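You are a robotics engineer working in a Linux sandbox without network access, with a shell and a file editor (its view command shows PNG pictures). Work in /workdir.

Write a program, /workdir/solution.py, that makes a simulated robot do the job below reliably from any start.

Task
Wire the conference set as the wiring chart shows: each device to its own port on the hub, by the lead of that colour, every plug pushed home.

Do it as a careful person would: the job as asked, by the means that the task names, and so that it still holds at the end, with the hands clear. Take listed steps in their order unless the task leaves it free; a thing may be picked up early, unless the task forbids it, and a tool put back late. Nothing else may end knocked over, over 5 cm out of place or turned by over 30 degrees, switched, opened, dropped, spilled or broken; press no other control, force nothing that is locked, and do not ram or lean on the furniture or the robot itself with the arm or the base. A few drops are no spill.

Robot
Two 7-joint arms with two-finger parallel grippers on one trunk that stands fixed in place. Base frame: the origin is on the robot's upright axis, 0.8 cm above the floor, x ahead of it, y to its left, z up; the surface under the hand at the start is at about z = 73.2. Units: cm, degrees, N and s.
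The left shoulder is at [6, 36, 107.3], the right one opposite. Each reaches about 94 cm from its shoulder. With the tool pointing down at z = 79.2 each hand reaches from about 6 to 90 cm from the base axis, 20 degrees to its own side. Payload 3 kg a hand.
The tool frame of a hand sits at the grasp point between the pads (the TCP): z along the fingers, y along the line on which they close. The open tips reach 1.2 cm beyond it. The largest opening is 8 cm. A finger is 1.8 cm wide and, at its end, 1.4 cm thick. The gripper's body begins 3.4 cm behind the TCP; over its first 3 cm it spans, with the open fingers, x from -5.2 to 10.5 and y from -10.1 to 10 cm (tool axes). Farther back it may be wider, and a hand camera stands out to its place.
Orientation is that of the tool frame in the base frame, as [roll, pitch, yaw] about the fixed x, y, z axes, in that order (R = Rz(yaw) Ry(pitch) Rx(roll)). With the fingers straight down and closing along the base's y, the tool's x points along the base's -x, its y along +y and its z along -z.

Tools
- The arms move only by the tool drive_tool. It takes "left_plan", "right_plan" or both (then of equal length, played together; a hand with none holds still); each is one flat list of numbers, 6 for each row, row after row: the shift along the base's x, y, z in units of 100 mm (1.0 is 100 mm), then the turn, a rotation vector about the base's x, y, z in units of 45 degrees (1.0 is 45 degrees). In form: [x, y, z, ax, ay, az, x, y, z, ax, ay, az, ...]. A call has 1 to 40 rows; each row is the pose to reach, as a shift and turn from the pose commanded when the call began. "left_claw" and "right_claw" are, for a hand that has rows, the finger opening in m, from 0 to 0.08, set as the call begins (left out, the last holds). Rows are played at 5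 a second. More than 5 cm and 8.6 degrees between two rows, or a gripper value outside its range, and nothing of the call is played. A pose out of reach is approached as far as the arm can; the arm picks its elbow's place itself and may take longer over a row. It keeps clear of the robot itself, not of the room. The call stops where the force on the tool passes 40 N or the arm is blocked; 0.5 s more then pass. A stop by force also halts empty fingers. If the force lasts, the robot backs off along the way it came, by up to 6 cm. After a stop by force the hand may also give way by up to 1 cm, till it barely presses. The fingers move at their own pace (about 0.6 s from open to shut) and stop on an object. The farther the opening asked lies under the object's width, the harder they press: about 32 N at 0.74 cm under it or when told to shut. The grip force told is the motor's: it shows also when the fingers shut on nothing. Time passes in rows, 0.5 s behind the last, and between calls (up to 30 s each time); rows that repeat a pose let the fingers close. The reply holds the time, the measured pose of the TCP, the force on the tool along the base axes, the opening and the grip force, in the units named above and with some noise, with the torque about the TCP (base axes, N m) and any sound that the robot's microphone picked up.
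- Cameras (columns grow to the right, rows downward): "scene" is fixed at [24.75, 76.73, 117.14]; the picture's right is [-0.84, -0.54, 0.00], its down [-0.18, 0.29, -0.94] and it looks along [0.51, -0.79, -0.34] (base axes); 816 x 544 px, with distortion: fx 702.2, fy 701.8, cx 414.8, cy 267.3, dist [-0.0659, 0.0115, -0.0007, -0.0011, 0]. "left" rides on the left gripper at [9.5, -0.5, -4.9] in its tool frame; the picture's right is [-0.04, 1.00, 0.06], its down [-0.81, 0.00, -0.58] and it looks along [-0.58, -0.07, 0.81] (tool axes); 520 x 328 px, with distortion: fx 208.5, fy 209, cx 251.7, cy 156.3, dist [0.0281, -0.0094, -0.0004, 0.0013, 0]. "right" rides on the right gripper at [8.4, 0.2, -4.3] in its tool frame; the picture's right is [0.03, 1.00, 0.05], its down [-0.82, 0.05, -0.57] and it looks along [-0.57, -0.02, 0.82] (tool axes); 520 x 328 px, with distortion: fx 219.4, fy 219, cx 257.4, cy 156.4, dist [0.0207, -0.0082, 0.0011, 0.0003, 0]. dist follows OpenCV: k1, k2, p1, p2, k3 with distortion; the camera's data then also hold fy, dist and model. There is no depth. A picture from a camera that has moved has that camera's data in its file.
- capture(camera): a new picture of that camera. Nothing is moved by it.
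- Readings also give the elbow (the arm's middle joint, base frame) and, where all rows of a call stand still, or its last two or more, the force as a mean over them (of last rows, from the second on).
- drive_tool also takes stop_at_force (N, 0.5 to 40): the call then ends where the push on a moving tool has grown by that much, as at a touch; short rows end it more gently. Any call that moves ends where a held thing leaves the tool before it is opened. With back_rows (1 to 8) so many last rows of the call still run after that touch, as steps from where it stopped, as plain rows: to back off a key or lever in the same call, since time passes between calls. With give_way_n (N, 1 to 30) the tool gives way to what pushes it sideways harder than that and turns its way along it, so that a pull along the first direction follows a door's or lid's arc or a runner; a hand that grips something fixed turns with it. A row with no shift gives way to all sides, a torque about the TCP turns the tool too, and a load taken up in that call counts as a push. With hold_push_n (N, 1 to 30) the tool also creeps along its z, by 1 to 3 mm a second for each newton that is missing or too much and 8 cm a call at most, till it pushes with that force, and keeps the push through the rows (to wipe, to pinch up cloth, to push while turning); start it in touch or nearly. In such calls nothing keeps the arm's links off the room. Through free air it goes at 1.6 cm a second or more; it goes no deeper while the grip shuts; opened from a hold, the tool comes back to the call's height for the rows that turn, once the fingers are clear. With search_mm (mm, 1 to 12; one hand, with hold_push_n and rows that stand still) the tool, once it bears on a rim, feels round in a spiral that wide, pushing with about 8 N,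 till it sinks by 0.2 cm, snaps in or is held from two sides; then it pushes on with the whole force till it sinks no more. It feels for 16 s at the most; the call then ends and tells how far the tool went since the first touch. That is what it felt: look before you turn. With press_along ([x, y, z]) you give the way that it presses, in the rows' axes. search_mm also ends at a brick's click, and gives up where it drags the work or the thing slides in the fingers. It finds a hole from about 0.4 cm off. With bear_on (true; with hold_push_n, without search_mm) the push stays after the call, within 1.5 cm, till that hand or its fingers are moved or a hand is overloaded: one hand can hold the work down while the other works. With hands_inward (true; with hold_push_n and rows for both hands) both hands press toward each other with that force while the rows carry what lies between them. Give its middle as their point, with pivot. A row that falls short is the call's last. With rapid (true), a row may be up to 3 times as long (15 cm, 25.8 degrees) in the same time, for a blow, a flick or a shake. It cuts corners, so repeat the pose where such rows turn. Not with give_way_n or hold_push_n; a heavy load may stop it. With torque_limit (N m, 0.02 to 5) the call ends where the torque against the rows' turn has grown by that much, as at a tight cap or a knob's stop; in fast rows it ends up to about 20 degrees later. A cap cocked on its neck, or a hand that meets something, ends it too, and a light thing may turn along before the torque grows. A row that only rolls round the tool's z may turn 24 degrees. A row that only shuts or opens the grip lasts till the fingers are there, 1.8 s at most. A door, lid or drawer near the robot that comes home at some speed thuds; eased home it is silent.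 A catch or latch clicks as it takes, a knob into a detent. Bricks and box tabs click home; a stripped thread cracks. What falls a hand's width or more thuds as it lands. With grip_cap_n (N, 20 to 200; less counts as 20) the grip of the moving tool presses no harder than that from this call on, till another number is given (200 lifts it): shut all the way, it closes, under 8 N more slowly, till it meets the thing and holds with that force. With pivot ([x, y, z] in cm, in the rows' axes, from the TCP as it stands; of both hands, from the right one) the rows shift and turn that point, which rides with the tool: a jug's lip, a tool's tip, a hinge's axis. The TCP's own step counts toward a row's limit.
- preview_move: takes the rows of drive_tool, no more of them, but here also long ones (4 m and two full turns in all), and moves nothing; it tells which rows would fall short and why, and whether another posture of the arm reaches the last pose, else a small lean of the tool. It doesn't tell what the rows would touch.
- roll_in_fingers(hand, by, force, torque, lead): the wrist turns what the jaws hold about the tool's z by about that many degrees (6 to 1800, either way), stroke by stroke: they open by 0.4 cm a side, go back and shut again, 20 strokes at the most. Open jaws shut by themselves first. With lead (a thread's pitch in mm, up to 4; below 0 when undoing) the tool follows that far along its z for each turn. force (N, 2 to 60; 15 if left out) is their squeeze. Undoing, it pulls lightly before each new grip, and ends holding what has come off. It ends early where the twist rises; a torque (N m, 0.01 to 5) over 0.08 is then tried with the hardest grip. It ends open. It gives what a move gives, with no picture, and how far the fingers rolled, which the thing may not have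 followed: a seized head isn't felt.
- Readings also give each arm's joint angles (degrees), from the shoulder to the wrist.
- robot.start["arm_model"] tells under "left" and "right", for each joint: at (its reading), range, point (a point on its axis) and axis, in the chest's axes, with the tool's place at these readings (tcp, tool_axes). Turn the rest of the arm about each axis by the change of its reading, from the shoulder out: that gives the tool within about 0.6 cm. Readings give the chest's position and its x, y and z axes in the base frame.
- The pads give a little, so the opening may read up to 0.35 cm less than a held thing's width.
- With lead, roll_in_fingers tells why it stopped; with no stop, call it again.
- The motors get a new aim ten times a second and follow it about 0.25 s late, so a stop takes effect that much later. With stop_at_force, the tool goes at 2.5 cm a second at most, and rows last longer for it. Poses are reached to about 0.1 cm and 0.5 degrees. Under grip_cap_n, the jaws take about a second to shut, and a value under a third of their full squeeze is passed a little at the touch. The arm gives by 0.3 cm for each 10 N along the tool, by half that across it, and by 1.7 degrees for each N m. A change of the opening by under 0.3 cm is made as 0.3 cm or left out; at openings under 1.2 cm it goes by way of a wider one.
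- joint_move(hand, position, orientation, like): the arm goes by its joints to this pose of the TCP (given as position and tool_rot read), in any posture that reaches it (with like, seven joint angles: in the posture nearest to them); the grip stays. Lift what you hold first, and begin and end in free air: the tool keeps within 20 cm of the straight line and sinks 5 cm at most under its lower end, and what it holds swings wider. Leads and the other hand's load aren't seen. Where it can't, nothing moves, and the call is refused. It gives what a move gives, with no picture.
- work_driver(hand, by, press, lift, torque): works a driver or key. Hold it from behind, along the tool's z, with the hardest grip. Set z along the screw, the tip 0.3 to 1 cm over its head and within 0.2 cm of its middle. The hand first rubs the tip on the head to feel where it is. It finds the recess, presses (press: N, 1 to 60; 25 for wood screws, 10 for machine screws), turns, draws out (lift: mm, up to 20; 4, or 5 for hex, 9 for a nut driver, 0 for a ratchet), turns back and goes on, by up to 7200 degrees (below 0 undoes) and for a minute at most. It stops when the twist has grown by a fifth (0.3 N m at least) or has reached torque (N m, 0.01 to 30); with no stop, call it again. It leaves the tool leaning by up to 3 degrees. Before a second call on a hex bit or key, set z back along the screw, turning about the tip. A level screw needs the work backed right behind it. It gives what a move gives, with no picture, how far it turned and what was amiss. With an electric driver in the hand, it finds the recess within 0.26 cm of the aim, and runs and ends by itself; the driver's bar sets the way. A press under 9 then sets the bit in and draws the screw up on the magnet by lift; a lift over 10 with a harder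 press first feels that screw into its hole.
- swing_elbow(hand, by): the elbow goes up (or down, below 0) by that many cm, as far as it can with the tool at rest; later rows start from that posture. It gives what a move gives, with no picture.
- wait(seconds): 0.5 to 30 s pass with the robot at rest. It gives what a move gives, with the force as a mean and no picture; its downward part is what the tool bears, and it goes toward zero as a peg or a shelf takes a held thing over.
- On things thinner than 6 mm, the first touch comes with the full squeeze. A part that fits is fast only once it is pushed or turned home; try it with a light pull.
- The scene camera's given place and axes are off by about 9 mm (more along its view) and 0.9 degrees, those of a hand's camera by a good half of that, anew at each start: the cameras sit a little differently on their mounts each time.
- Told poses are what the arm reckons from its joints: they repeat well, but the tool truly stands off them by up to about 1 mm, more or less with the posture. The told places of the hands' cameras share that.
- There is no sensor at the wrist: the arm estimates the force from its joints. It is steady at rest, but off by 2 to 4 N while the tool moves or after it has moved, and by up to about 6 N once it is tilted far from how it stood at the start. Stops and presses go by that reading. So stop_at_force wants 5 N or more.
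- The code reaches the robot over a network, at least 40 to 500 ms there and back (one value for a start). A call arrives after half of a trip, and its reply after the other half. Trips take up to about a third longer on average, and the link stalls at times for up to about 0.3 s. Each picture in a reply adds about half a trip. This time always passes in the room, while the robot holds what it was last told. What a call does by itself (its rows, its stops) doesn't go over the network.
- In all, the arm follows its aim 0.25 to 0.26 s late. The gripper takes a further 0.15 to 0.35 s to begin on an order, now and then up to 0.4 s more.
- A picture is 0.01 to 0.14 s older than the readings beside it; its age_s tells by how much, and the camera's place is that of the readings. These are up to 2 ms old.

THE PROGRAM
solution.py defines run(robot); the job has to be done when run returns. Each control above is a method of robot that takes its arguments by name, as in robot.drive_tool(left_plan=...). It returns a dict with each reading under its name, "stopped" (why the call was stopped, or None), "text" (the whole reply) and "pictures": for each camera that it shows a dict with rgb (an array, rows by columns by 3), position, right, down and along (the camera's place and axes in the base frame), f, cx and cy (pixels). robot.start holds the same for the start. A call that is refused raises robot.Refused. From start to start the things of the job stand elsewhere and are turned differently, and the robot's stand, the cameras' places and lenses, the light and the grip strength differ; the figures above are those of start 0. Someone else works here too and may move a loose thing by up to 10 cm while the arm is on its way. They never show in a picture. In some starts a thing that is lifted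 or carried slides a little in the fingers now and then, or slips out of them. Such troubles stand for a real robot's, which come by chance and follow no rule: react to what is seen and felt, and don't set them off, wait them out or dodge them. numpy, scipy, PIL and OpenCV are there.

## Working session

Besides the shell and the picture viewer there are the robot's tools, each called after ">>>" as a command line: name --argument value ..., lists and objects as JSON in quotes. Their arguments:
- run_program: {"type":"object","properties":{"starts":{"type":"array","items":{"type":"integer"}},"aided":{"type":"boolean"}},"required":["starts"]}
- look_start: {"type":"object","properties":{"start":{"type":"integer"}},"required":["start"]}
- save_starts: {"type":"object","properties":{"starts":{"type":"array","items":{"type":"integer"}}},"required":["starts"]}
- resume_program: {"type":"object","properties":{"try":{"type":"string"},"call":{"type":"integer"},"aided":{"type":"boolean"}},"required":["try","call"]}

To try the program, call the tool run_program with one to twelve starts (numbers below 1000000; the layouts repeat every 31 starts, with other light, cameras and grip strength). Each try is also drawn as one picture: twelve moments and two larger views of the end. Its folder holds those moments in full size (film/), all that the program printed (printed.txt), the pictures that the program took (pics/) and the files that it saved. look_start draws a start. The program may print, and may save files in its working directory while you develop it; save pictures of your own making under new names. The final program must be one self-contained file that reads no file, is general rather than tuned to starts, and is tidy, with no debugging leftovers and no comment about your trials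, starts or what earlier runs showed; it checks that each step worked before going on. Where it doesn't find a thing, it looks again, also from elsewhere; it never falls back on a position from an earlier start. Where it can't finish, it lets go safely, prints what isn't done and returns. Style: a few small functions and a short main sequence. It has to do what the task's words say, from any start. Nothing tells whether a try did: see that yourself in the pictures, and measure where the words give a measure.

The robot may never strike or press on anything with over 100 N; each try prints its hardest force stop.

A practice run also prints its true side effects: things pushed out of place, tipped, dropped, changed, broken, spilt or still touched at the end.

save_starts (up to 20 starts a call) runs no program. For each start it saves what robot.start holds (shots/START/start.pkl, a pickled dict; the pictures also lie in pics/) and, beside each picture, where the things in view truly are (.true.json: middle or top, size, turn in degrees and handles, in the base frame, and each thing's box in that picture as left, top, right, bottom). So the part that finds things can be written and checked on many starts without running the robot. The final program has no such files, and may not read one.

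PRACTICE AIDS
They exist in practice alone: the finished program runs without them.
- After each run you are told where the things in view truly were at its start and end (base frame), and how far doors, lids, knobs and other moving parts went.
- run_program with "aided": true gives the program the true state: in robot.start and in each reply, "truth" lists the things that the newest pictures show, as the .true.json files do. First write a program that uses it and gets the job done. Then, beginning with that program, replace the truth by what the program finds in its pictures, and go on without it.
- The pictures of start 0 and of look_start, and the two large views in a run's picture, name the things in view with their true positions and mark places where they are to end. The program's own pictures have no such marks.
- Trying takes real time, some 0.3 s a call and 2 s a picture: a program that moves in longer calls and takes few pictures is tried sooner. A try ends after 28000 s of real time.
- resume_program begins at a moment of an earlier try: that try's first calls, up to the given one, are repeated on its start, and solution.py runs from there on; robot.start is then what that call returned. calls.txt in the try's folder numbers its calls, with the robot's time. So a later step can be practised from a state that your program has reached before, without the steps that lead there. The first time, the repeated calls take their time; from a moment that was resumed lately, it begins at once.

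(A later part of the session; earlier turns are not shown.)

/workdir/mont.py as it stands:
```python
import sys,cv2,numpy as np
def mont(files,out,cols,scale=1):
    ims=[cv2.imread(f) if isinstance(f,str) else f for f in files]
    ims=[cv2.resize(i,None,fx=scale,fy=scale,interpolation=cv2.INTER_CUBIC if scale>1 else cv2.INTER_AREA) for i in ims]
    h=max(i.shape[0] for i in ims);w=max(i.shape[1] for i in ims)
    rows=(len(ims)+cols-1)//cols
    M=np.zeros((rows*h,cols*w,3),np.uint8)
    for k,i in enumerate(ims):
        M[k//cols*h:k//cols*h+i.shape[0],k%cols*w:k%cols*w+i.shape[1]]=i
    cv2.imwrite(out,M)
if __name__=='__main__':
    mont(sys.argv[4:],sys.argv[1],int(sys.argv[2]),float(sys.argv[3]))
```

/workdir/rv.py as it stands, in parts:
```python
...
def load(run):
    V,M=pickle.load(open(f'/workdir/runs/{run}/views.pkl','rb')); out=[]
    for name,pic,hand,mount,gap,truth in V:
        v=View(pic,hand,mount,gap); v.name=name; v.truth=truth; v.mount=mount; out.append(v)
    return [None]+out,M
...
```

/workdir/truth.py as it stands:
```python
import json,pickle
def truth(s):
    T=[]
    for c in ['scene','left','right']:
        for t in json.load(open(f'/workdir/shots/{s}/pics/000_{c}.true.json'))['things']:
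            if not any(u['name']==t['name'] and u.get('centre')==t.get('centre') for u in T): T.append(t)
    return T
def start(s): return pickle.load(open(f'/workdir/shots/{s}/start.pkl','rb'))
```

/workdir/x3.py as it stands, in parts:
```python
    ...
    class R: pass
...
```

```bash
cd /workdir && cat src/g_plugs.py src/h_insert.py src/i_main.py src/z_dev.py
```

```text
# ---------------------------------------------------------------- taking and moving leads

PLUG_GRIP_HEIGHT = 1.45  # of the TCP over the table, with the fingertips just clear of it
CABLE_GRIP_HEIGHT = 1.3
CARRY_HEIGHT = 6.4
LANE = 10.5  # from the table's edge: here a low hand can turn without meeting a box

Grip = namedtuple("Grip", "frame gap held on_cable")  # held: the plug's pose in the shut hand


def raised(frame, by):
    return shift(z=by) @ frame


def plug_grip(rig, colour, plug):
    frame = pose((*place(plug, (-0.2, 0, 0))[:2], origin(rig.desk)[2] + PLUG_GRIP_HEIGHT), heading(plug), LEAN)
    return Grip(frame, LEADS[colour].width + 1.1, inv(frame) @ plug, False)


def is_grippable(rig, colour, plug):
    """Whether the fingers can come down on bare table at both sides of the plug."""
    grip, chart = plug_grip(rig, colour, plug), survey(rig)
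    half = LEADS[colour].width / 2
    beside = within(chart.points, plug, (-1.2, 1.3), (-half - 2, half + 2))
    beside &= ~within(chart.points, plug, (-2, 2), (-half - 0.5, half + 0.5)) | chart.others(colour, plug)
    covered = (beside & (chart.others(colour) | chart.masks[colour])).sum() * CELL ** 2
    return covered < 0.25 and rig.has_room(grip.frame, grip.gap)


def cable_grips(rig, colour, plug):
    """Ways to pinch the plug's cable, the nearest to the plug first."""
    chart = survey(rig)
    cable, others = chart.points[chart.masks[colour]], chart.points[chart.others(colour, plug)]
    for point in sorted(cable[::7], key=lambda point: norm(point - place(plug, (-3, 0, 0)))):
        piece = cable[norm(cable - point, axis=1) < 1.3]
        _, spread, axes = np.linalg.svd(piece - piece.mean(0), full_matrices=False)
        if len(piece) < 20 or spread[1] > 0.35 * spread[0] or norm(piece.mean(0) - origin(plug)) < 3.8:
            continue
        spot = (*piece.mean(0)[:2], origin(rig.desk)[2] + CABLE_GRIP_HEIGHT)
        along = (bearing(axes[0]) + 90) % 180 - 90
        for skew, yaw in itertools.product((0, 15, -15, 30, -30, 45, -45), (along, along + 180)):
            frame, gap = pose(spot, yaw + skew, 8), 1.5 + 2.4 * np.tan(np.radians(abs(skew)))
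            crowded = within(others, frame, (-1.1, 1.4), (-gap / 2 - 1.6, gap / 2 + 1.6)).sum() > 3
            if not crowded and abs(heading(frame)) < 125 and rig.has_room(frame, gap):
                yield Grip(frame, gap, inv(pose(spot, yaw, 8)) @ plug, True)


def take(rig, hand, colour, plug, grip):
    """Grip the plug or its cable and lift it; returns the plug's pose in the hand."""
    rig.survey = None
    hand.travel(raised(grip.frame, 6.5) @ pose((0, 0, 0), 0, 0 if grip.on_cable else -6), gap=grip.gap)
    seen, match = fit_plug([hand.look()], colour, plug, ON_TABLE, 0.5)
    note("hover", colour, seen, match, hand.name, grip.on_cable, origin(grip.held))
    if not grip.on_cable:
        if match < 0.45:
            raise Setback(f"the {colour} plug is no longer where it was")
        grip = plug_grip(rig, colour, seen)
    hand.move(raised(grip.frame, 4))
    hand.move(raised(grip.frame, 0.6), pace=0.5, guard=10)
    hand.nudge(-(1.1 if grip.on_cable else 0.6) * UP, 0.1, guard=6)
    hand.taken_at = grip.frame
    hand.set_gap(0)
    note("grip", hand.gap, rig.on_desk(hand.pose), hand.reading("wrist_force"))
    if not -0.3 < hand.gap - (0.45 if grip.on_cable else LEADS[colour].width) < 0.12:
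        raise Setback(f"the {colour} lead was not gripped as planned")
    hand.move(raised(grip.frame, CARRY_HEIGHT - PLUG_GRIP_HEIGHT), pace=1.2)
    return grip.held


def carry(rig, hand, goal):
    """Bring what the hand holds to this pose, by way of the lane if a box is in between."""
    def in_lane(frame):
        return shift(*rig.desk[:3, 0] * min(0, LANE - rig.on_desk(frame)[0])) @ frame

    for route in ([goal], [in_lane(hand.pose), goal], [in_lane(hand.pose), in_lane(goal), goal]):
        if all(rig.has_room(frame, 4) for frame in hand.path(route, 1)):
            break
    hand.move(*route, pace=1.5)


def let_go(hand):
    hand.set_gap(min(8, hand.gap + 1.2))
    hand.taken_at = None
    hand.move(raised(hand.pose, 3), pace=1)
    hand.move(hand.aloft(hand.pose))


def lay_down(rig, hand, frame):
    carry(rig, hand, raised(frame, CARRY_HEIGHT - PLUG_GRIP_HEIGHT))
    hand.nudge((origin(frame) + 0.25 * UP - origin(hand.pose)), 0.4, guard=8)
    let_go(hand)


def resting_places(rig, colour, plug, wish):
    """Poses in which the plug could be laid down clear of the other leads, the best first."""
    chart, local = survey(rig), inv(rig.desk) @ plug
    room = CELL * cv2.distanceTransform((~chart.others(colour, plug)).astype(np.uint8), cv2.DIST_L2, 5)
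    footprint = np.r_[corners((-1, 1), steps(-3, 3, 1.5), 0), corners((-4, -2.5, 2.5), 0, 0)]
    neighbours = [rig.on_desk(other)[:2] for name in chart.loose if name != colour for other in chart.loose[name]]
    anchors = [rig.on_desk(rig.seat(*port) @ shift(-5))[:2] for port in rig.plugged if colour in port]
    trailing = [rig.on_desk(other)[:2] for other in chart.loose[colour] if other is not plug]
    options = []
    for spot in corners(steps(4.5, 13.5, 1.5), steps(-56, 56, 1.5), 0)[:, :2]:
        if any(norm(spot - anchor) > SPAN - 6 for anchor in anchors):
            continue
        cost = 0.25 * norm((spot - wish) * (0.5, 1))
        for end in trailing:
            for point in np.linspace(origin(local)[:2], spot, 12):
                end = point + (end - point) * min(1, SPAN / norm(end - point))
            line = np.linspace(end, spot, 20)
            cost += sum(max(0, 5 - norm(line - other, axis=1).min()) for other in neighbours) * 0.5
            cost += 0.3 * max(0, SPAN - 3 - norm(end - spot))
        for turn in (0, 25, -25, 50, -50, 80, -80, 120, -120):
            frame = pose((*spot, origin(local)[2]), heading(local) + turn)
            cells = ((place(frame, footprint) - GRID[0, 0])[:, :2] / CELL).astype(int).clip(0, np.array(room.shape) - 1)
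            clutter = np.maximum(0, 1.8 - room[cells[:, 0], cells[:, 1]]).sum()
            options.append((cost + clutter + 0.03 * abs(turn) + 0.02 * max(0, abs(heading(frame)) - 90), frame))
    return [rig.desk @ frame for _, frame in sorted(options, key=lambda option: option[0])]


def relocate(rig, colour, plug, wish, suits=lambda frame: True):
    """Move a loose plug, by its body or else by its cable, to a free place near the wished one."""
    own = [plug_grip(rig, colour, plug)] if is_grippable(rig, colour, plug) else []
    places = resting_places(rig, colour, plug, wish)
    grips = (grip for grip in itertools.chain(own, cable_grips(rig, colour, plug)) if rig.hand_for(grip.frame))
    for grip in itertools.islice(grips, 6):
        for spot in places:
            release, later = spot @ inv(grip.held), plug_grip(rig, colour, spot)
            release = pose((*origin(release)[:2], origin(grip.frame)[2]), heading(release), 8 if grip.on_cable else LEAN)
            hand = rig.hand_for(grip.frame, release)
            if hand and suits(later.frame) and rig.has_room(release, 3) and rig.has_room(shift(1.5) @ later.frame, 4):
                note("relocate", colour, inv(rig.desk) @ plug, "to", inv(rig.desk) @ spot)
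                take(rig, hand, colour, plug, grip)
                lay_down(rig, hand, release)
                return
    raise Setback(f"the {colour} lead cannot be taken where it lies")


# ---------------------------------------------------------------- plugging in

def sight_port(rig, hand, colour, name, held):
    """Measure the port past either side of the fingers; returns how the plug sits in them now."""
    views, first = [], np.sign(place(inv(rig.seat(colour, name)), origin(hand.pose))[1])
    for side in (first, -first):
        carry(rig, hand, rig.seat(colour, name) @ pose((-3, 5.4 * side, 3), 0, LEAN + 2))
        views.append(hand.look())
    guess, score = search_box(views, name, rig.boxes[name], (-1.4, 1.4), (-2, 2), 0.25, 8)
    frame, match = refine_box(views, name, guess, [colour])
    note("port", name, frame, score, match)
    if match < 0.8:
        rig.doubted.add(name)
        raise Setback(f"the {name} box is not where it was")
    rig.boxes[name] = frame
    plug, match = fit_plug(views[1:], colour, views[1].hand @ held, IN_HAND, 0.6)
    note("held", colour, plug, inv(views[1].hand) @ plug, match, hand.gap)
    return inv(views[1].hand) @ plug if match > 0.6 else held


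def push_home(rig, hand, colour, name, held):
    """Line the plug up, feel for the socket and push until it snaps in; tells whether it did."""
    seat, tip = rig.seat(colour, name), LEADS[colour].tip
    ahead = seat[:3, 0]
    hand.move(raised(seat @ shift(-3) @ inv(held), 2), seat @ shift(-tip - 1.2) @ inv(held), pace=1.2)
    hand.move(seat @ shift(-tip - 0.3) @ inv(held), pace=0.3)
    hand.drive(np.zeros((5, 6)), hold_push_n=28, search_mm=4, press_along=ahead.tolist())
    note("search", inv(seat) @ hand.pose @ held, [l for l in rig.reply["text"].split("\n") if l.startswith(("heard", "stop", "the"))])
    if "snap" not in rig.reply["text"]:
        hand.nudge(1.5 * ahead, 0.08, guard=32)
        note("more", inv(seat) @ hand.pose @ held, "snap" in rig.reply["text"], hand.reading("wrist_force"))
    home = "snap" in rig.reply["text"]
    if name != "hub":
        depth, aside, _ = origin(inv(seat) @ hand.pose @ held)
        rig.boxes[name] = rig.boxes[name] @ (shift(depth, aside) if home else shift(max(0, depth + tip / 2)))
    if not home:
        hand.nudge(-3 * ahead, 0.3)
        hand.move(raised(hand.pose, 2))
    return home


def plug_in(rig, hand, colour, name, plug):
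    held = take(rig, hand, colour, plug, plug_grip(rig, colour, plug))
    for _ in range(2):
        held = sight_port(rig, hand, colour, name, held)
        if push_home(rig, hand, colour, name, held):
            rig.plugged.add((colour, name))
            let_go(hand)
            return
    raise Setback(f"the {colour} plug did not go into the {name} box")


# ---------------------------------------------------------------- the job

def recover(rig):
    """Put back what a hand still holds, lift the hands, and forget what may have changed."""
    rig.survey = None
    for hand in rig.hands:
        if hand.taken_at is not None:
            if hand.gap > 0.15 and rig.on_desk(hand.pose)[2] > 3:
                with suppress(Setback):
                    lay_down(rig, hand, hand.taken_at)
            with suppress(Setback):
                let_go(hand)


def repeat(rig, step, *details, tries=6):
    """Call a step until it tells that nothing is left for it to do."""
    for _ in range(tries):
        try:
            while rig.doubted:
                name = rig.doubted.pop()
                locate_box(rig, name, rig.on_desk(rig.boxes[name])[1], 8)
            if step(rig, *details):
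                return
        except Setback as setback:
            print(f"setback: {setback}")
            note("SETBACK", setback)
            recover(rig)


def own_side(colour):
    return np.sign(BOXES["hub"].ports[colour])


def bring_over(rig, colour):
    """Draw a wholly loose lead to the side of the table on which its device stands."""
    if any(colour in port for port in rig.plugged):
        return True
    chart, side = survey(rig), own_side(colour)
    if not chart.loose[colour] or side * np.median(GRID[chart.masks[colour], 1]) > 13:
        return True
    plug = max(chart.loose[colour], key=lambda plug: side * rig.on_desk(plug)[1])
    relocate(rig, colour, plug, (LANE, BOXES["hub"].ports[colour] + side * (SPAN + 3)))
    return False


def clear_ports(rig, colour):
    """Fetch out other loose plugs that this lead would shut in against the boxes."""
    ends = [rig.on_desk(rig.seat(colour, name))[1] for name in ("hub", LEADS[colour].device)]
    for other, plugs in survey(rig).loose.items():
        for plug in plugs:
            x, y, _ = rig.on_desk(plug)
            if other != colour and x > 15 and min(ends) - 7 < y < max(ends) + 7:
                relocate(rig, other, plug, (LANE, y))
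                return False
    return True


def connect(rig, colour, name):
    """Plug one end of a lead in, or else lay it where the hand that serves the port can take it."""
    if (colour, name) in rig.plugged:
        return True
    plugs, outward = survey(rig).loose[colour], own_side(colour) * (-1 if name == "hub" else 1)
    if not plugs:
        raise Setback(f"no loose {colour} plug is in sight")
    plug = max(plugs, key=lambda plug: outward * rig.on_desk(plug)[1])
    grip = plug_grip(rig, colour, plug)
    home = rig.seat(colour, name) @ shift(0 if name == "hub" else 2) @ inv(grip.held)
    hands = sorted(rig.hands, key=lambda hand: -hand.spare_reach(home))
    hands = hands if hands[1].spare_reach(home) > 1 else hands[:1]
    for hand in hands:
        if hand.spare_reach(grip.frame) > 0 and is_grippable(rig, colour, plug):
            plug_in(rig, hand, colour, name, plug)
            return True
    relocate(rig, colour, plug, (LANE, rig.on_desk(plug)[1]), lambda frame: hands[0].spare_reach(frame) > 7)
    return False


def wire(rig, colour):
    ports = {(colour, "hub"), (colour, LEADS[colour].device)}
    if ports <= rig.plugged:
        return
    for other in LEADS:
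        if own_side(other) != own_side(colour):
            repeat(rig, bring_over, other, tries=4)
    repeat(rig, bring_over, colour, tries=4)
    repeat(rig, clear_ports, colour, tries=3)
    for name in ("hub", LEADS[colour].device):
        repeat(rig, connect, colour, name)


def open_ports(rig):
    return [(colour, name) for name, box in BOXES.items() for colour in box.ports if (colour, name) not in rig.plugged]


def run(robot):
    rig = Rig(robot)
    try:
        locate_everything(rig)
        back_hub(rig)
        for _ in range(2):
            for colour in ("black", "yellow", "red", "blue"):
                wire(rig, colour)
            survey(rig)
    except Setback as setback:
        print(f"given up: {setback}")
        recover(rig)
    for hand in rig.hands:
        with suppress(Setback):
            hand.rest()
    for colour, name in open_ports(rig):
        print(f"not done: the {colour} lead is not plugged into the {name} box")

# ======== dev
import pickle as _pk, time as _time, traceback as _tb
np.set_printoptions(precision=2,suppress=True,linewidth=200)
DEV={'log':open('log.txt','w') if __name__!='sol' else None,'truth':{}, 'plugs':[], 'views':[], 'rig':None,'n':0,'t0':_time.time()}
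def _fmt(a):
    if isinstance(a,np.ndarray) and a.shape==(4,4):
        e=Rotation.from_matrix(a[:3,:3]).as_euler('ZYX',degrees=True)*[1,-1,1]
        return '<%.2f %.2f %.2f|%.1f %.1f %.1f>'%(*origin(a),*e)
    if isinstance(a,(float,np.floating)): return '%.2f'%a
    return str(a)
def note(*a):
    a=list(a); rig=DEV['rig']
    if a[0] in('box','port'):
        T=a[2]; a[2]=inv(rig.desk)@T
        if a[1] in DEV['truth']: a+=['ERR',inv(DEV['truth'][a[1]])@T]
    if a[0] in('hover','held'):
        T=a[2]; a[2]=inv(rig.desk)@T if a[0]=='hover' else ''
        P=[pose(t['centre'],t['yaw']+90)@shift((1-LEADS[a[1]].tip)/2) for t in DEV['plugs'] if a[1] in t['name']]
        if P: a+=['ERR',min((inv(G)@T for G in P),key=lambda E:norm(origin(E)))]
    print('%4.0f #%d'%(rig.reply['time'],len(DEV['views'])),*map(_fmt,a),file=DEV['log'],flush=True)
_look=Hand.look
def look(self):
    r=self.rig.robot.capture(camera=self.name); picture=r['pictures'][self.name]
    DEV['plugs']=[t for t in r.get('truth',[]) if 'plug' in t['name']]
    for t in r.get('truth',[]):
        for n in BOXES:
            if n in t['name'] and 'yaw' in t: DEV['truth'][n]=pose((*t['centre'][:2],t['foot_top_z'][0]),t['yaw']+90)@shift(-5.5)
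    v=View(picture, told_pose(picture) @ inv(self.told_mount), self.mount, self.gap)
    DEV['views'].append((self.name,picture,v.hand,self.mount,v.gap,r.get('truth'))); return v
Hand.look=look
_ri=Rig.__init__
def ri(self,robot): _ri(self,robot); DEV['rig']=self
Rig.__init__=ri
_dr=Hand.drive
def dr(self,rows,gap=None,guard=None,**k):
    r=_dr(self,rows,gap,guard,**k); t=self.rig.reply['text']
    h=[l for l in t.split('\n') if 'heard' in l and 'snap' not in l]
    if h or (r and guard is None) or (r and 'leave' in str(self.rig.reply['stopped'])): note('EVENT',h,self.rig.reply['stopped'],inv(self.rig.desk)@self.pose)
    return r
Hand.drive=dr
_si=Survey.__init__
def si(self,views,desk,solids):
    _si(self,views,desk,solids); DEV['n']+=1
    im=np.zeros(GRID.shape,np.uint8)
    for k,v in enumerate(views):
        rgb=v.sample(v.rgb,self.points); m=self.source==k
        im[m]=np.clip(rgb*170/np.median(rgb[m&~self.hidden].max(1)),0,255)[m][:,::-1] if (m&~self.hidden).any() else 0
    im[self.hidden]=90
    for c,m in self.masks.items(): im[m]={'red':(0,0,255),'black':(0,0,0),'yellow':(0,255,255),'blue':(255,60,0)}[c]
    cv2.imwrite('map%02d.png'%DEV['n'],im[::-1,::-1]); note('map',DEV['n'])
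    DEV.setdefault('maps',[]).append((len(DEV['views']),len(views),desk.copy(),dict(DEV['rig'].boxes),set(DEV['rig'].plugged)))
Survey.__init__=si
def dev_run(f):
    def run(robot):
        try: f(robot)
        except BaseException: print(_tb.format_exc()[-400:])
        finally:
            _pk.dump((DEV['views'],DEV.get('maps')),open('views.pkl','wb'))
    return run
if 'run' in globals(): run=dev_run(run)
```

```bash
cd /workdir && ls runs | tail -12; cat x3.py; for r in runs/012*; do echo $r; cut -c1-200 $r/log.txt | head -60; done
```

```text
007_start3
007_start5
007_start7
008_start1
008_start14
009_start1
009_start14
010_start14
011_start1
011_start14
011_start3
012_start14
def _x(robot):
    st=dict(robot.start); st['pictures']={h:robot.capture(camera=h)['pictures'][h] for h in SIDES}
    class R: pass
    r=R(); r.start=st; r.drive_tool=robot.drive_tool; r.capture=robot.capture; r.Refused=robot.Refused
    rig=Rig(r); hand=rig.hands[1]; P=pose(origin(hand.pose),heading(hand.pose)); ahead=P[:3,0]
    for k in range(14):
        st=hand.nudge(.2*ahead,.08)
        note('in',inv(P)@hand.pose,-hand.reading('wrist_force')@P[:3,:3],hand.reading('torque')@P[:3,:3],st,'snap' in rig.reply['text'])
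        if st or 'snap' in rig.reply['text']: break
    hand.look()
    print(open('log.txt').read())
run=dev_run(_x)
runs/012_start14
 888 #0 in <0.29 -0.05 -0.01|-0.0 11.0 -0.4> [1.19 0.67 0.3 ] [ 0.09 -0.26  0.06] False False
 890 #0 in <0.38 -0.04 0.00|-0.0 11.0 -0.4> [ 1.38  0.71 -0.1 ] [-0.02 -0.34  0.  ] False False
 891 #0 in <0.63 -0.02 -0.01|-0.0 11.0 -0.4> [0.52 0.42 0.1 ] [ 0.04 -0.17 -0.02] False False
 892 #0 in <0.79 -0.06 0.01|-0.1 11.0 -0.5> [4.47 2.5  0.1 ] [-0.06 -0.29 -0.1 ] False False
 894 #0 in <0.94 -0.08 0.03|-0.1 10.9 -0.5> [ 5.3   1.97 -0.3 ] [-0.08 -0.3  -0.14] False False
 895 #0 in <1.04 -0.08 0.01|-0.1 10.9 -0.5> [ 9.1   2.89 -1.1 ] [-0.08 -0.31 -0.08] False False
 896 #0 in <1.21 -0.10 0.01|-0.2 10.8 -0.5> [14.18  5.42 -1.9 ] [-0.1  -0.39 -0.15] False False
 898 #0 in <1.29 -0.09 0.00|-0.3 10.8 -0.5> [16.16  6.15 -2.2 ] [-0.07 -0.38 -0.14] False False
 899 #0 in <1.41 -0.07 -0.03|-0.3 10.8 -0.4> [19.65  6.6  -3.3 ] [ 0.02 -0.47 -0.16] False False
 901 #0 in <1.41 -0.07 -0.02|-0.3 10.6 -0.5> [26.45  9.71 -4.8 ] [-0.   -0.47 -0.19] False False
 902 #0 in <1.69 -0.09 -0.05|-0.1 11.0 -0.7> [23.    9.58 -4.9 ] [-0.04 -0.36 -0.14] False False
 903 #0 in <1.70 -0.08 -0.05|-0.1 10.9 -0.7> [30.44 11.59 -6.4 ] [-0.01 -0.43 -0.17] False False
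 905 #0 in <1.85 -0.07 -0.06|-0.0 10.9 -0.7> [29.24 10.52 -6.5 ] [-0.02 -0.32 -0.06] False True
```

```bash
cd /workdir && cut -c1-220 runs/011_start3/log.txt | grep -v seated | head -90
```

```text
  47 #16 box hub <24.35 0.16 -0.12|1.2 -0.0 0.0> 0.82 0.96 ERR <0.11 0.06 -0.02|0.2 -0.0 0.0>
  55 #18 box speaker <24.20 -20.70 0.03|2.1 -0.0 0.0> 0.94 0.96 ERR <0.03 -0.04 0.01|-0.9 -0.0 0.0>
  60 #20 box camera <22.74 -33.19 0.05|0.2 -0.0 0.0> 0.92 0.96 ERR <-0.06 0.04 0.03|-0.8 -0.0 0.0>
  69 #22 box power <21.62 31.30 -0.05|4.2 -0.0 0.0> 0.90 0.96 ERR <0.06 -0.09 -0.06|-0.8 -0.0 0.0>
  74 #24 box network <22.51 19.25 0.03|5.2 -0.0 0.0> 0.96 0.97 ERR <-0.06 -0.05 0.02|2.2 -0.0 0.0>
  96 #24 push 0.45 [-30.4   1.1   0.9] 0
 102 #26 box hub <24.90 0.15 -0.01|-0.3 -0.0 0.0> 0.83 0.95 ERR <0.05 -0.00 -0.00|-0.3 -0.0 0.0>
 118 #30 map 1
 118 #30 loose bla [14  3] -87 bla [ 8 38] 93 yel [ 14 -41] -97 yel [18 -7] 81 blu [ 7 -4] 89 blu [  8 -39] -89 red [15 37] 80 red [4 5] -101
 118 #30 relocate red <4.08 4.60 0.55|-101.4 -0.0 0.1> to <4.50 -29.00 0.55|-101.4 -0.0 0.0>
 126 #31 hover red <4.05 4.55 0.51|-102.1 -2.6 0.1> 0.89 left False [-0.02  0.   -0.92] ERR <-0.02 -0.12 -0.08|-0.1 -2.6 0.1>
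 132 #31 grip 1.62 [4.03 4.75 1.46] [-0.8 -0.8  1.1]
 164 #35 map 2
 164 #35 loose bla [ 8 27] 74 bla [16 -6] -68 yel [18 -7] 75 yel [ 14 -41] -98 blu [  8 -39] -88 blu [ 7 -4] 90 red [10  9] 70 red [  5 -27] -91
 164 #35 relocate red <4.88 -26.67 0.55|-91.3 -0.0 0.2> to <4.50 -45.50 0.55|-91.3 -0.0 0.0>
 171 #36 hover red <4.81 -26.84 0.53|-90.9 -0.9 0.0> 0.89 right False [-0.02  0.   -0.92] ERR <0.04 -0.05 -0.06|1.1 -0.9 0.0>
 178 #36 grip 1.60 [  4.81 -26.68   1.41] [-0.1 -0.1  1.4]
 206 #40 map 3
 206 #40 loose bla [ 7 17] 78 bla [ 19 -16] -40 yel [18 -7] 81 yel [ 14 -41] -97 blu [ 6 -5] 92 blu [  8 -39] -89 red [  5 -45] -89 red [ 9 -9] 73
 206 #40 relocate black <6.62 16.72 0.60|78.3 -0.1 0.0> to <10.50 46.00 0.60|78.3 -0.0 0.0>
 213 #41 hover black <6.73 16.82 0.58|78.7 0.0 0.1> 0.93 left False [-0.01  0.   -0.87] ERR <0.07 0.04 -0.01|0.7 0.0 0.1>
 219 #41 grip 1.07 [ 6.64 16.51  1.47] [-1.6 -1.   3.9]
 249 #45 map 4
 249 #45 loose bla [13 10] -73 bla [10 46] 80 yel [18 -7] 80 yel [ 14 -41] -97 blu [ 6 -5] 94 blu [  8 -39] -88 red [  5 -45] -89 red [ 9 -9] 73
 258 #46 hover black <12.72 9.83 0.59|-73.8 0.2 0.1> 0.93 left False [-0.01  0.   -0.87] ERR <0.10 -0.10 -0.00|-0.8 0.2 0.1>
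 264 #46 grip 1.06 [12.68 10.01  1.46] [-0.6 -0.7  1.2]
 271 #48 port hub <24.90 0.07 0.01|0.3 -0.0 0.0> 0.76 0.96 ERR <0.06 -0.09 0.02|0.3 -0.0 0.0>
 271 #48 held black  <0.02 0.01 -0.85|-0.0 -16.2 0.1> 0.45 1.06 ERR <0.05 -0.03 0.00|0.1 -0.4 0.1>
 280 #48 EVENT [] stopped in row 5 (left hand): it sank and bears again, or is held from two sides; the commanded pose is now the measured one <23.16 8.09 4.34|1.0 11.1 0.5>
 280 #48 search <-0.04 -0.06 0.06|0.8 -2.7 0.5> ['the left tool went since the first touch: [0.8, -0.01, 0.13]', 'heard: snap', 'stopped in row 5 (left hand): it sank and bears again, or is held from two sides; the comma
 300 #52 map 5
 300 #52 loose bla [11 35] 67 yel [18 -7] 82 yel [ 14 -41] -98 blu [ 6 -5] 93 blu [  8 -39] -88 red [  5 -45] -89 red [ 9 -9] 72
 308 #53 hover black <10.69 34.96 0.58|66.5 -0.0 0.0> 0.93 left False [-0.01  0.   -0.87] ERR <0.09 -0.04 -0.01|0.5 -0.0 0.0>
 314 #53 grip 1.06 [10.58 34.8   1.52] [-1.1  0.   1.6]
 321 #55 port power <21.54 31.31 -0.02|4.5 -0.0 0.0> 0.87 0.95 ERR <-0.02 -0.07 -0.01|-0.5 -0.0 0.0>
 321 #55 held black  <-0.02 -0.01 -0.91|0.1 -15.0 0.1> 0.82 1.06 ERR <0.15 -0.09 -0.02|0.2 0.6 0.2>
 332 #55 EVENT [] stopped in row 5 (left hand): it sank and bears again, or is held from two sides; the commanded pose is now the measured one <23.52 32.41 4.25|3.0 6.0 1.4>
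 332 #55 search <3.63 0.95 -0.04|-1.0 -9.0 1.5> ['the left tool went since the first touch: [4.31, 1.14, 0.01]', 'heard: snap', 'stopped in row 5 (left hand): it sank and bears again, or is held from two sides; the comma
 350 #59 map 6
 350 #59 loose yel [ 14 -41] -97 yel [18 -7] 82 blu [ 6 -5] 92 blu [  8 -39] -88 red [  5 -45] -89 red [ 9 -9] 73
 350 #59 relocate yellow <18.45 -6.68 0.65|82.0 -0.0 -0.0> to <10.50 40.00 0.65|82.0 -0.0 0.0>
 360 #60 hover yellow <18.48 -6.73 0.61|82.9 0.3 -0.1> 0.88 left True [-5.06  2.08  0.05] ERR <-0.02 -0.04 -0.08|-0.1 0.3 -0.1>
 368 #60 grip 0.29 [ 18.38 -12.15   1.38] [-0.9 -0.6  0.2]
 400 #64 map 7
 400 #64 loose yel [11 40] 72 yel [13  4] -66 blu [ 6 -5] 93 blu [  8 -39] -88 red [  5 -45] -89 red [ 9 -9] 73
 409 #65 hover yellow <13.38 3.67 0.63|-70.4 -1.7 0.3> 0.89 left False [-0.   -0.   -0.83] ERR <-0.08 -0.05 -0.06|-1.4 -1.7 0.3>
 415 #65 grip 1.42 [13.24  3.83  1.49] [-1.2  1.3  2. ]
 423 #67 port hub <24.82 0.11 0.02|-0.6 -0.0 0.0> 0.71 0.97 ERR <-0.03 -0.04 0.03|-0.6 -0.0 0.0>
 423 #67 held yellow  <0.04 0.00 -0.80|-0.2 -13.2 0.2> 0.80 1.42 ERR <0.01 -0.04 0.01|0.4 2.9 0.3>
 431 #67 EVENT [] stopped in row 5 (left hand): it sank and bears again, or is held from two sides; the commanded pose is now the measured one <23.11 2.79 4.27|-0.2 12.3 0.2>
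 431 #67 search <-0.03 -0.04 0.07|0.3 -0.9 0.4> ['the left tool went since the first touch: [0.84, -0.08, 0.04]', 'heard: snap', 'stopped in row 5 (left hand): it sank and bears again, or is held from two sides; the comm
 450 #71 map 8
 450 #71 loose yel [10 29] 62 blu [ 6 -5] 93 blu [  8 -39] -88 red [  5 -45] -90 red [ 9 -9] 74
 458 #72 hover yellow <10.11 29.25 0.62|61.4 -1.7 -0.5> 0.95 left False [-0.    0.   -0.83] ERR <0.13 -0.01 -0.07|-0.6 -1.7 -0.5>
 464 #72 grip 1.42 [ 9.97 29.1   1.46] [-0.5  0.6  0.3]
 471 #74 port network <22.55 19.26 0.03|2.9 -0.0 0.0> 0.94 0.97 ERR <-0.02 -0.04 0.04|-0.1 -0.0 0.0>
 471 #74 held yellow  <-0.01 -0.01 -0.79|0.0 -15.7 -0.5> 0.87 1.42 ERR <0.04 0.03 0.00|-0.0 0.2 -0.3>
 480 #74 EVENT [] stopped in row 5 (left hand): it sank and bears again, or is held from two sides; the commanded pose is now the measured one <23.26 19.87 4.23|2.2 13.0 0.7>
 480 #74 search <2.41 0.57 0.02|-0.4 -2.7 0.2> ['the left tool went since the first touch: [3.19, 0.62, 0.1]', 'heard: snap', 'stopped in row 5 (left hand): it sank and bears again, or is held from two sides; the command
 499 #78 map 9
 499 #78 loose blu [ 6 -5] 93 blu [  8 -39] -88 red [  5 -45] -89 red [ 9 -9] 73
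 499 #78 relocate red <8.67 -9.02 0.55|73.5 -0.1 -0.2> to <12.00 -6.50 0.55|73.5 -0.0 0.0>
 509 #79 hover red <8.49 -9.23 0.53|74.5 -0.3 -0.2> 0.84 left True [-4.71  1.74 -0.1 ] ERR <-0.31 0.09 -0.06|0.5 -0.3 -0.2>
 516 #79 grip 0.26 [  7.73 -13.84   1.39] [-0.3  0.2 -0.2]
 542 #83 map 10
 542 #83 loose blu [  8 -39] -88 blu [ 6 -5] 90 red [11 -7] 79 red [  5 -42] -88
 548 #84 hover red <11.29 -6.38 0.49|79.5 -2.7 -0.0> 0.93 right False [-0.02  0.   -0.93] ERR <0.18 0.02 -0.10|0.5 -2.7 -0.0>
 554 #84 grip 1.62 [11.23 -6.53  1.47] [-0.6 -0.2  0.3]
 561 #86 port hub <24.93 0.12 -0.02|-0.2 -0.0 0.0> 0.65 0.97 ERR <0.09 -0.04 -0.01|-0.2 -0.0 0.0>
 561 #86 held red  <-0.18 0.00 -0.83|-0.0 -17.5 -0.0> 0.79 1.60 ERR <-0.01 -0.07 -0.01|0.4 -1.5 -0.1>
 575 #86 EVENT [] stopped in row 5 (right hand): it sank and bears again, or is held from two sides; the commanded pose is now the measured one <23.31 -7.92 4.34|0.2 13.6 -0.9>
 575 #86 search <-0.07 0.05 0.11|0.1 -3.9 -0.9> ['the right tool went since the first touch: [0.72, -0.02, 0.15]', 'heard: snap', 'stopped in row 5 (right hand): it sank and bears again, or is held from two sides; the co
 594 #90 map 11
 594 #90 loose blu [  8 -39] -89 blu [ 6 -5] 91 red [  6 -34] -69
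 594 #90 relocate red <6.07 -34.13 0.55|-68.9 0.1 0.2> to <4.50 -30.50 0.55|-68.9 -0.0 0.0>
 602 #91 hover red <6.00 -34.29 0.53|-71.0 0.4 -0.0> 0.90 right True [ 4.03  0.96 -1.33] ERR <0.11 -0.08 -0.05|-2.0 0.4 -0.0>
 610 #91 grip 0.26 [  4.65 -30.02   1.35] [0.2 0.4 0.4]
 636 #95 map 12
 636 #95 loose blu [  8 -39] -88 blu [ 6 -5] 92 red [  4 -31] -76
 645 #96 hover red <3.83 -30.87 0.52|-76.0 -2.7 0.2> 0.94 right False [-0.02  0.   -0.92] ERR <0.14 -0.02 -0.07|0.0 -2.7 0.2>
 651 #96 grip 1.60 [  3.8  -30.67   1.42] [-0.3  0.8  1. ]
 658 #98 port camera <22.85 -33.19 -0.00|1.2 -0.0 0.0> 0.91 0.97 ERR <0.04 0.04 0.01|0.2 -0.0 0.0>
 658 #98 held red  <0.10 0.03 -0.94|-0.0 -16.0 0.2> 0.87 1.60 ERR <0.28 0.03 -0.03|0.4 -0.1 -0.0>
 670 #98 EVENT [] stopped in row 5 (right hand): it sank and bears again, or is held from two sides; the commanded pose is now the measured one <23.19 -32.98 4.33|1.6 12.7 0.3>
 670 #98 search <2.16 0.24 0.04|0.5 -3.3 0.5> ['the right tool went since the first touch: [2.76, 0.17, 0.12]', 'heard: snap', 'stopped in row 5 (right hand): it sank and bears again, or is held from two sides; the comma
 689 #102 map 13
 689 #102 loose blu [  8 -39] -88 blu [ 6 -5] 91
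 697 #103 hover blue <6.36 -4.95 0.52|93.2 -0.5 -0.1> 0.92 right False [-0.02  0.   -0.93] ERR <0.18 -0.06 -0.07|1.2 -0.5 -0.1>
 704 #103 grip 1.62 [ 6.32 -5.16  1.51] [-0.2  0.3 -0.2]
 712 #105 port hub <24.94 0.11 -0.02|0.1 -0.0 0.0> 0.58 0.97 ERR <0.10 -0.05 -0.01|0.1 -0.0 0.0>
```

```bash
cd /workdir && cat lay.py | head -40; python3 - <<'E'
import json,glob,numpy as np
for s in range(31):
    T={}
    for f in glob.glob(f'shots/{s}/**/*.true.json',recursive=True):
        d=json.load(open(f)); d=d if isinstance(d,list) else d.get('things',d)
        for t in d: T[t['name']]=t
    if s==0: print({k:(v.get('size'),v.get('foot_top_z')) for k,v in T.items()})
    hub=[t for n,t in T.items() if 'hub' in n and 'yaw' in t]
    if not hub: continue
    h=hub[0]; a=np.radians(h['yaw']+90); R=np.array([[np.cos(a),np.sin(a)],[-np.sin(a),np.cos(a)]])
    print(s,' | '.join('%s %.1f %.1f %.0f'%(b[:3],*(R@(np.array(t['centre'][:2])-h['centre'][:2])),(t['yaw']-h['yaw']+180)%360-180) for b in('power','network','speaker','camera') for n,t in T.items() if b in n and 'yaw' in t))
E
```

```text
from truth import *
import numpy as np,cv2
from mont import mont
C={'red':(0,0,220),'black':(0,0,0),'yellow':(0,190,220),'blue':(220,60,0)}
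ims=[]
for s in range(31):
    T=truth(s); im=np.full((240,440,3),235,np.uint8); k=4
    B=[t for t in T if 'plug' not in t['name'] and 'lead' not in t['name']]
    hub=[t for t in B if 'hub' in t['name']]
    P=np.array([t['centre'] for t in B]); c=np.array(hub[0]['centre']) if hub else np.array([80,10,0])
    px=lambda p:(int(220-(p[1]-c[1])*k),int(60-(p[0]-c[0])*k))
    for t in T:
        p=np.array(t['centre'][:2])
        if 'lead' in t['name']:
            q=t['corners']; cv2.line(im,px(q[0]),px(q[2]),C[t['name'].split()[0]],1); continue
        a=np.radians(t['yaw']+90); d=np.array([np.cos(a),np.sin(a)]); l=np.array([-d[1],d[0]])
        if 'plug' in t['name']:
            cv2.arrowedLine(im,px(p-2*d),px(p+3*d),C[t['name'].split()[0]],3,tipLength=.3)
        else:
            w=t['size'][0]/2; cv2.polylines(im,[np.array([px(p+d*5.5*i+l*w*j) for i,j in((1,1),(1,-1),(-1,-1),(-1,1))])],True,(90,90,90),1)
    cv2.putText(im,'%d hub %.0f,%.0f'%(s,c[0],c[1]),(5,232),0,.5,(0,0,0)); cv2.rectangle(im,(0,0),(439,239),(0,0,0)); ims.append(im)
mont(ims[:16],'tmp/a.png',4); mont(ims[16:],'tmp/b.png',4)
{'yellow lead': (None, None), 'yellow plug': ([1.5, 1.3, 5.3], [73.2, 74.5]), 'black lead': (None, None), 'black plug': ([1.2, 1.2, 5.0], [73.2, 74.4]), 'red lead': (None, None), 'red plug': ([1.7, 1.1, 4.9], [73.2, 74.3]), 'blue lead': (None, None), 'blue plug': ([1.7, 1.1, 4.9], [73.2, 74.3]), 'network box': ([10.0, 11.0, 6.2], [73.2, 79.4]), 'conference hub': ([23.0, 11.0, 6.6], [73.2, 79.8]), 'power unit': ([9.0, 11.0, 6.2], [73.2, 79.4]), 'camera stand': ([9.0, 11.0, 14.4], [73.2, 87.6])}
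0 pow -1.0 34.1 3 | net 1.0 18.7 5 | cam 2.0 -34.8 -12
9 pow -2.9 35.0 7 | net -2.1 21.0 1 | spe -0.5 -23.0 6
11 spe -0.7 -19.7 -3 | cam -2.2 -33.7 13
12 pow -3.6 32.3 5 | net -2.1 20.1 6 | spe -1.9 -20.7 -1
18 pow 2.9 30.6 -6 | net 3.2 18.6 -4 | spe 0.2 -22.1 -4
19 spe -0.7 -21.0 -9 | cam -0.3 -35.0 -4
21 spe 1.4 -20.6 2 | cam 1.8 -34.1 -5
22 spe 5.6 -19.4 9 | cam 6.5 -34.1 -19
23 pow -4.1 33.9 9 | net 0.0 20.9 4
24 net 2.2 20.6 -3 | spe 0.2 -19.9 -3 | cam -0.5 -33.4 -3
28 spe -0.4 -20.6 9 | cam -0.3 -36.4 8
30 pow 0.6 32.4 -1 | net -1.9 18.5 -3 | spe 0.1 -20.5 -1
```

```bash
cd /workdir && python3 - <<'E'
from truth import *
import numpy as np
for s in range(31):
    T={t['name']:t for t in truth(s)}
    B=[(b,t) for b in('power','network','hub','speaker','camera') for n,t in T.items() if b in n and 'yaw' in t]
    P=np.array([t['centre'][:2] for b,t in B]); 
    d=P[0]-P[-1]; a=np.degrees(np.arctan2(d[1],d[0]))-90
    print(s,'%.0f'%a,' | '.join('%s %.0f'%(b[:3],(t['yaw']+90-a+180)%360-180) for b,t in B))
E
```

```text
0 -9 pow 1 | net 3 | hub -2 | cam -14
1 8 pow 0 | net -6 | spe 4 | cam -1
2 4 pow -5 | net -9 | spe 0 | cam 5
3 -1 pow 4 | net 2 | spe 2 | cam -0
4 13 pow -12 | net -4 | spe 2
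5 9 pow 2 | net 11 | spe -1 | cam -9
6 2 pow 11 | net -7 | spe -0 | cam -11
7 -7 pow -2 | net -3 | spe -2 | cam 2
8 14 pow 3 | net 3
9 3 pow 5 | net -1 | hub -2 | spe 4
10 10 net -3 | spe -3
11 -14 hub 4 | spe 1 | cam 17
12 6 pow 3 | net 4 | hub -2 | spe -3
13 12 pow -10 | net -0 | spe 6 | cam -0
14 -12 pow 5 | net -6 | spe -0 | cam -9
15 11 pow 4 | net -0
16 -1 net 5 | spe -3
17 6 pow -5 | net -2
18 14 pow -3 | net -1 | hub 3 | spe -1
19 -11 hub 1 | spe -8 | cam -3
20 -11 net -6 | spe -0 | cam 14
21 16 hub -3 | spe -1 | cam -8
22 7 hub -11 | spe -2 | cam -30
23 4 pow 2 | net -3 | hub -7
24 8 net -0 | hub 3 | spe -0 | cam -0
25 -3 pow -6 | net -3 | spe 6 | cam 2
26 -11 pow -6 | net -3 | spe 0 | cam 3Traceback (most recent call last):
  File "<stdin>", line 7, in <module>
IndexError: index 0 is out of bounds for axis 0 with size 0
```

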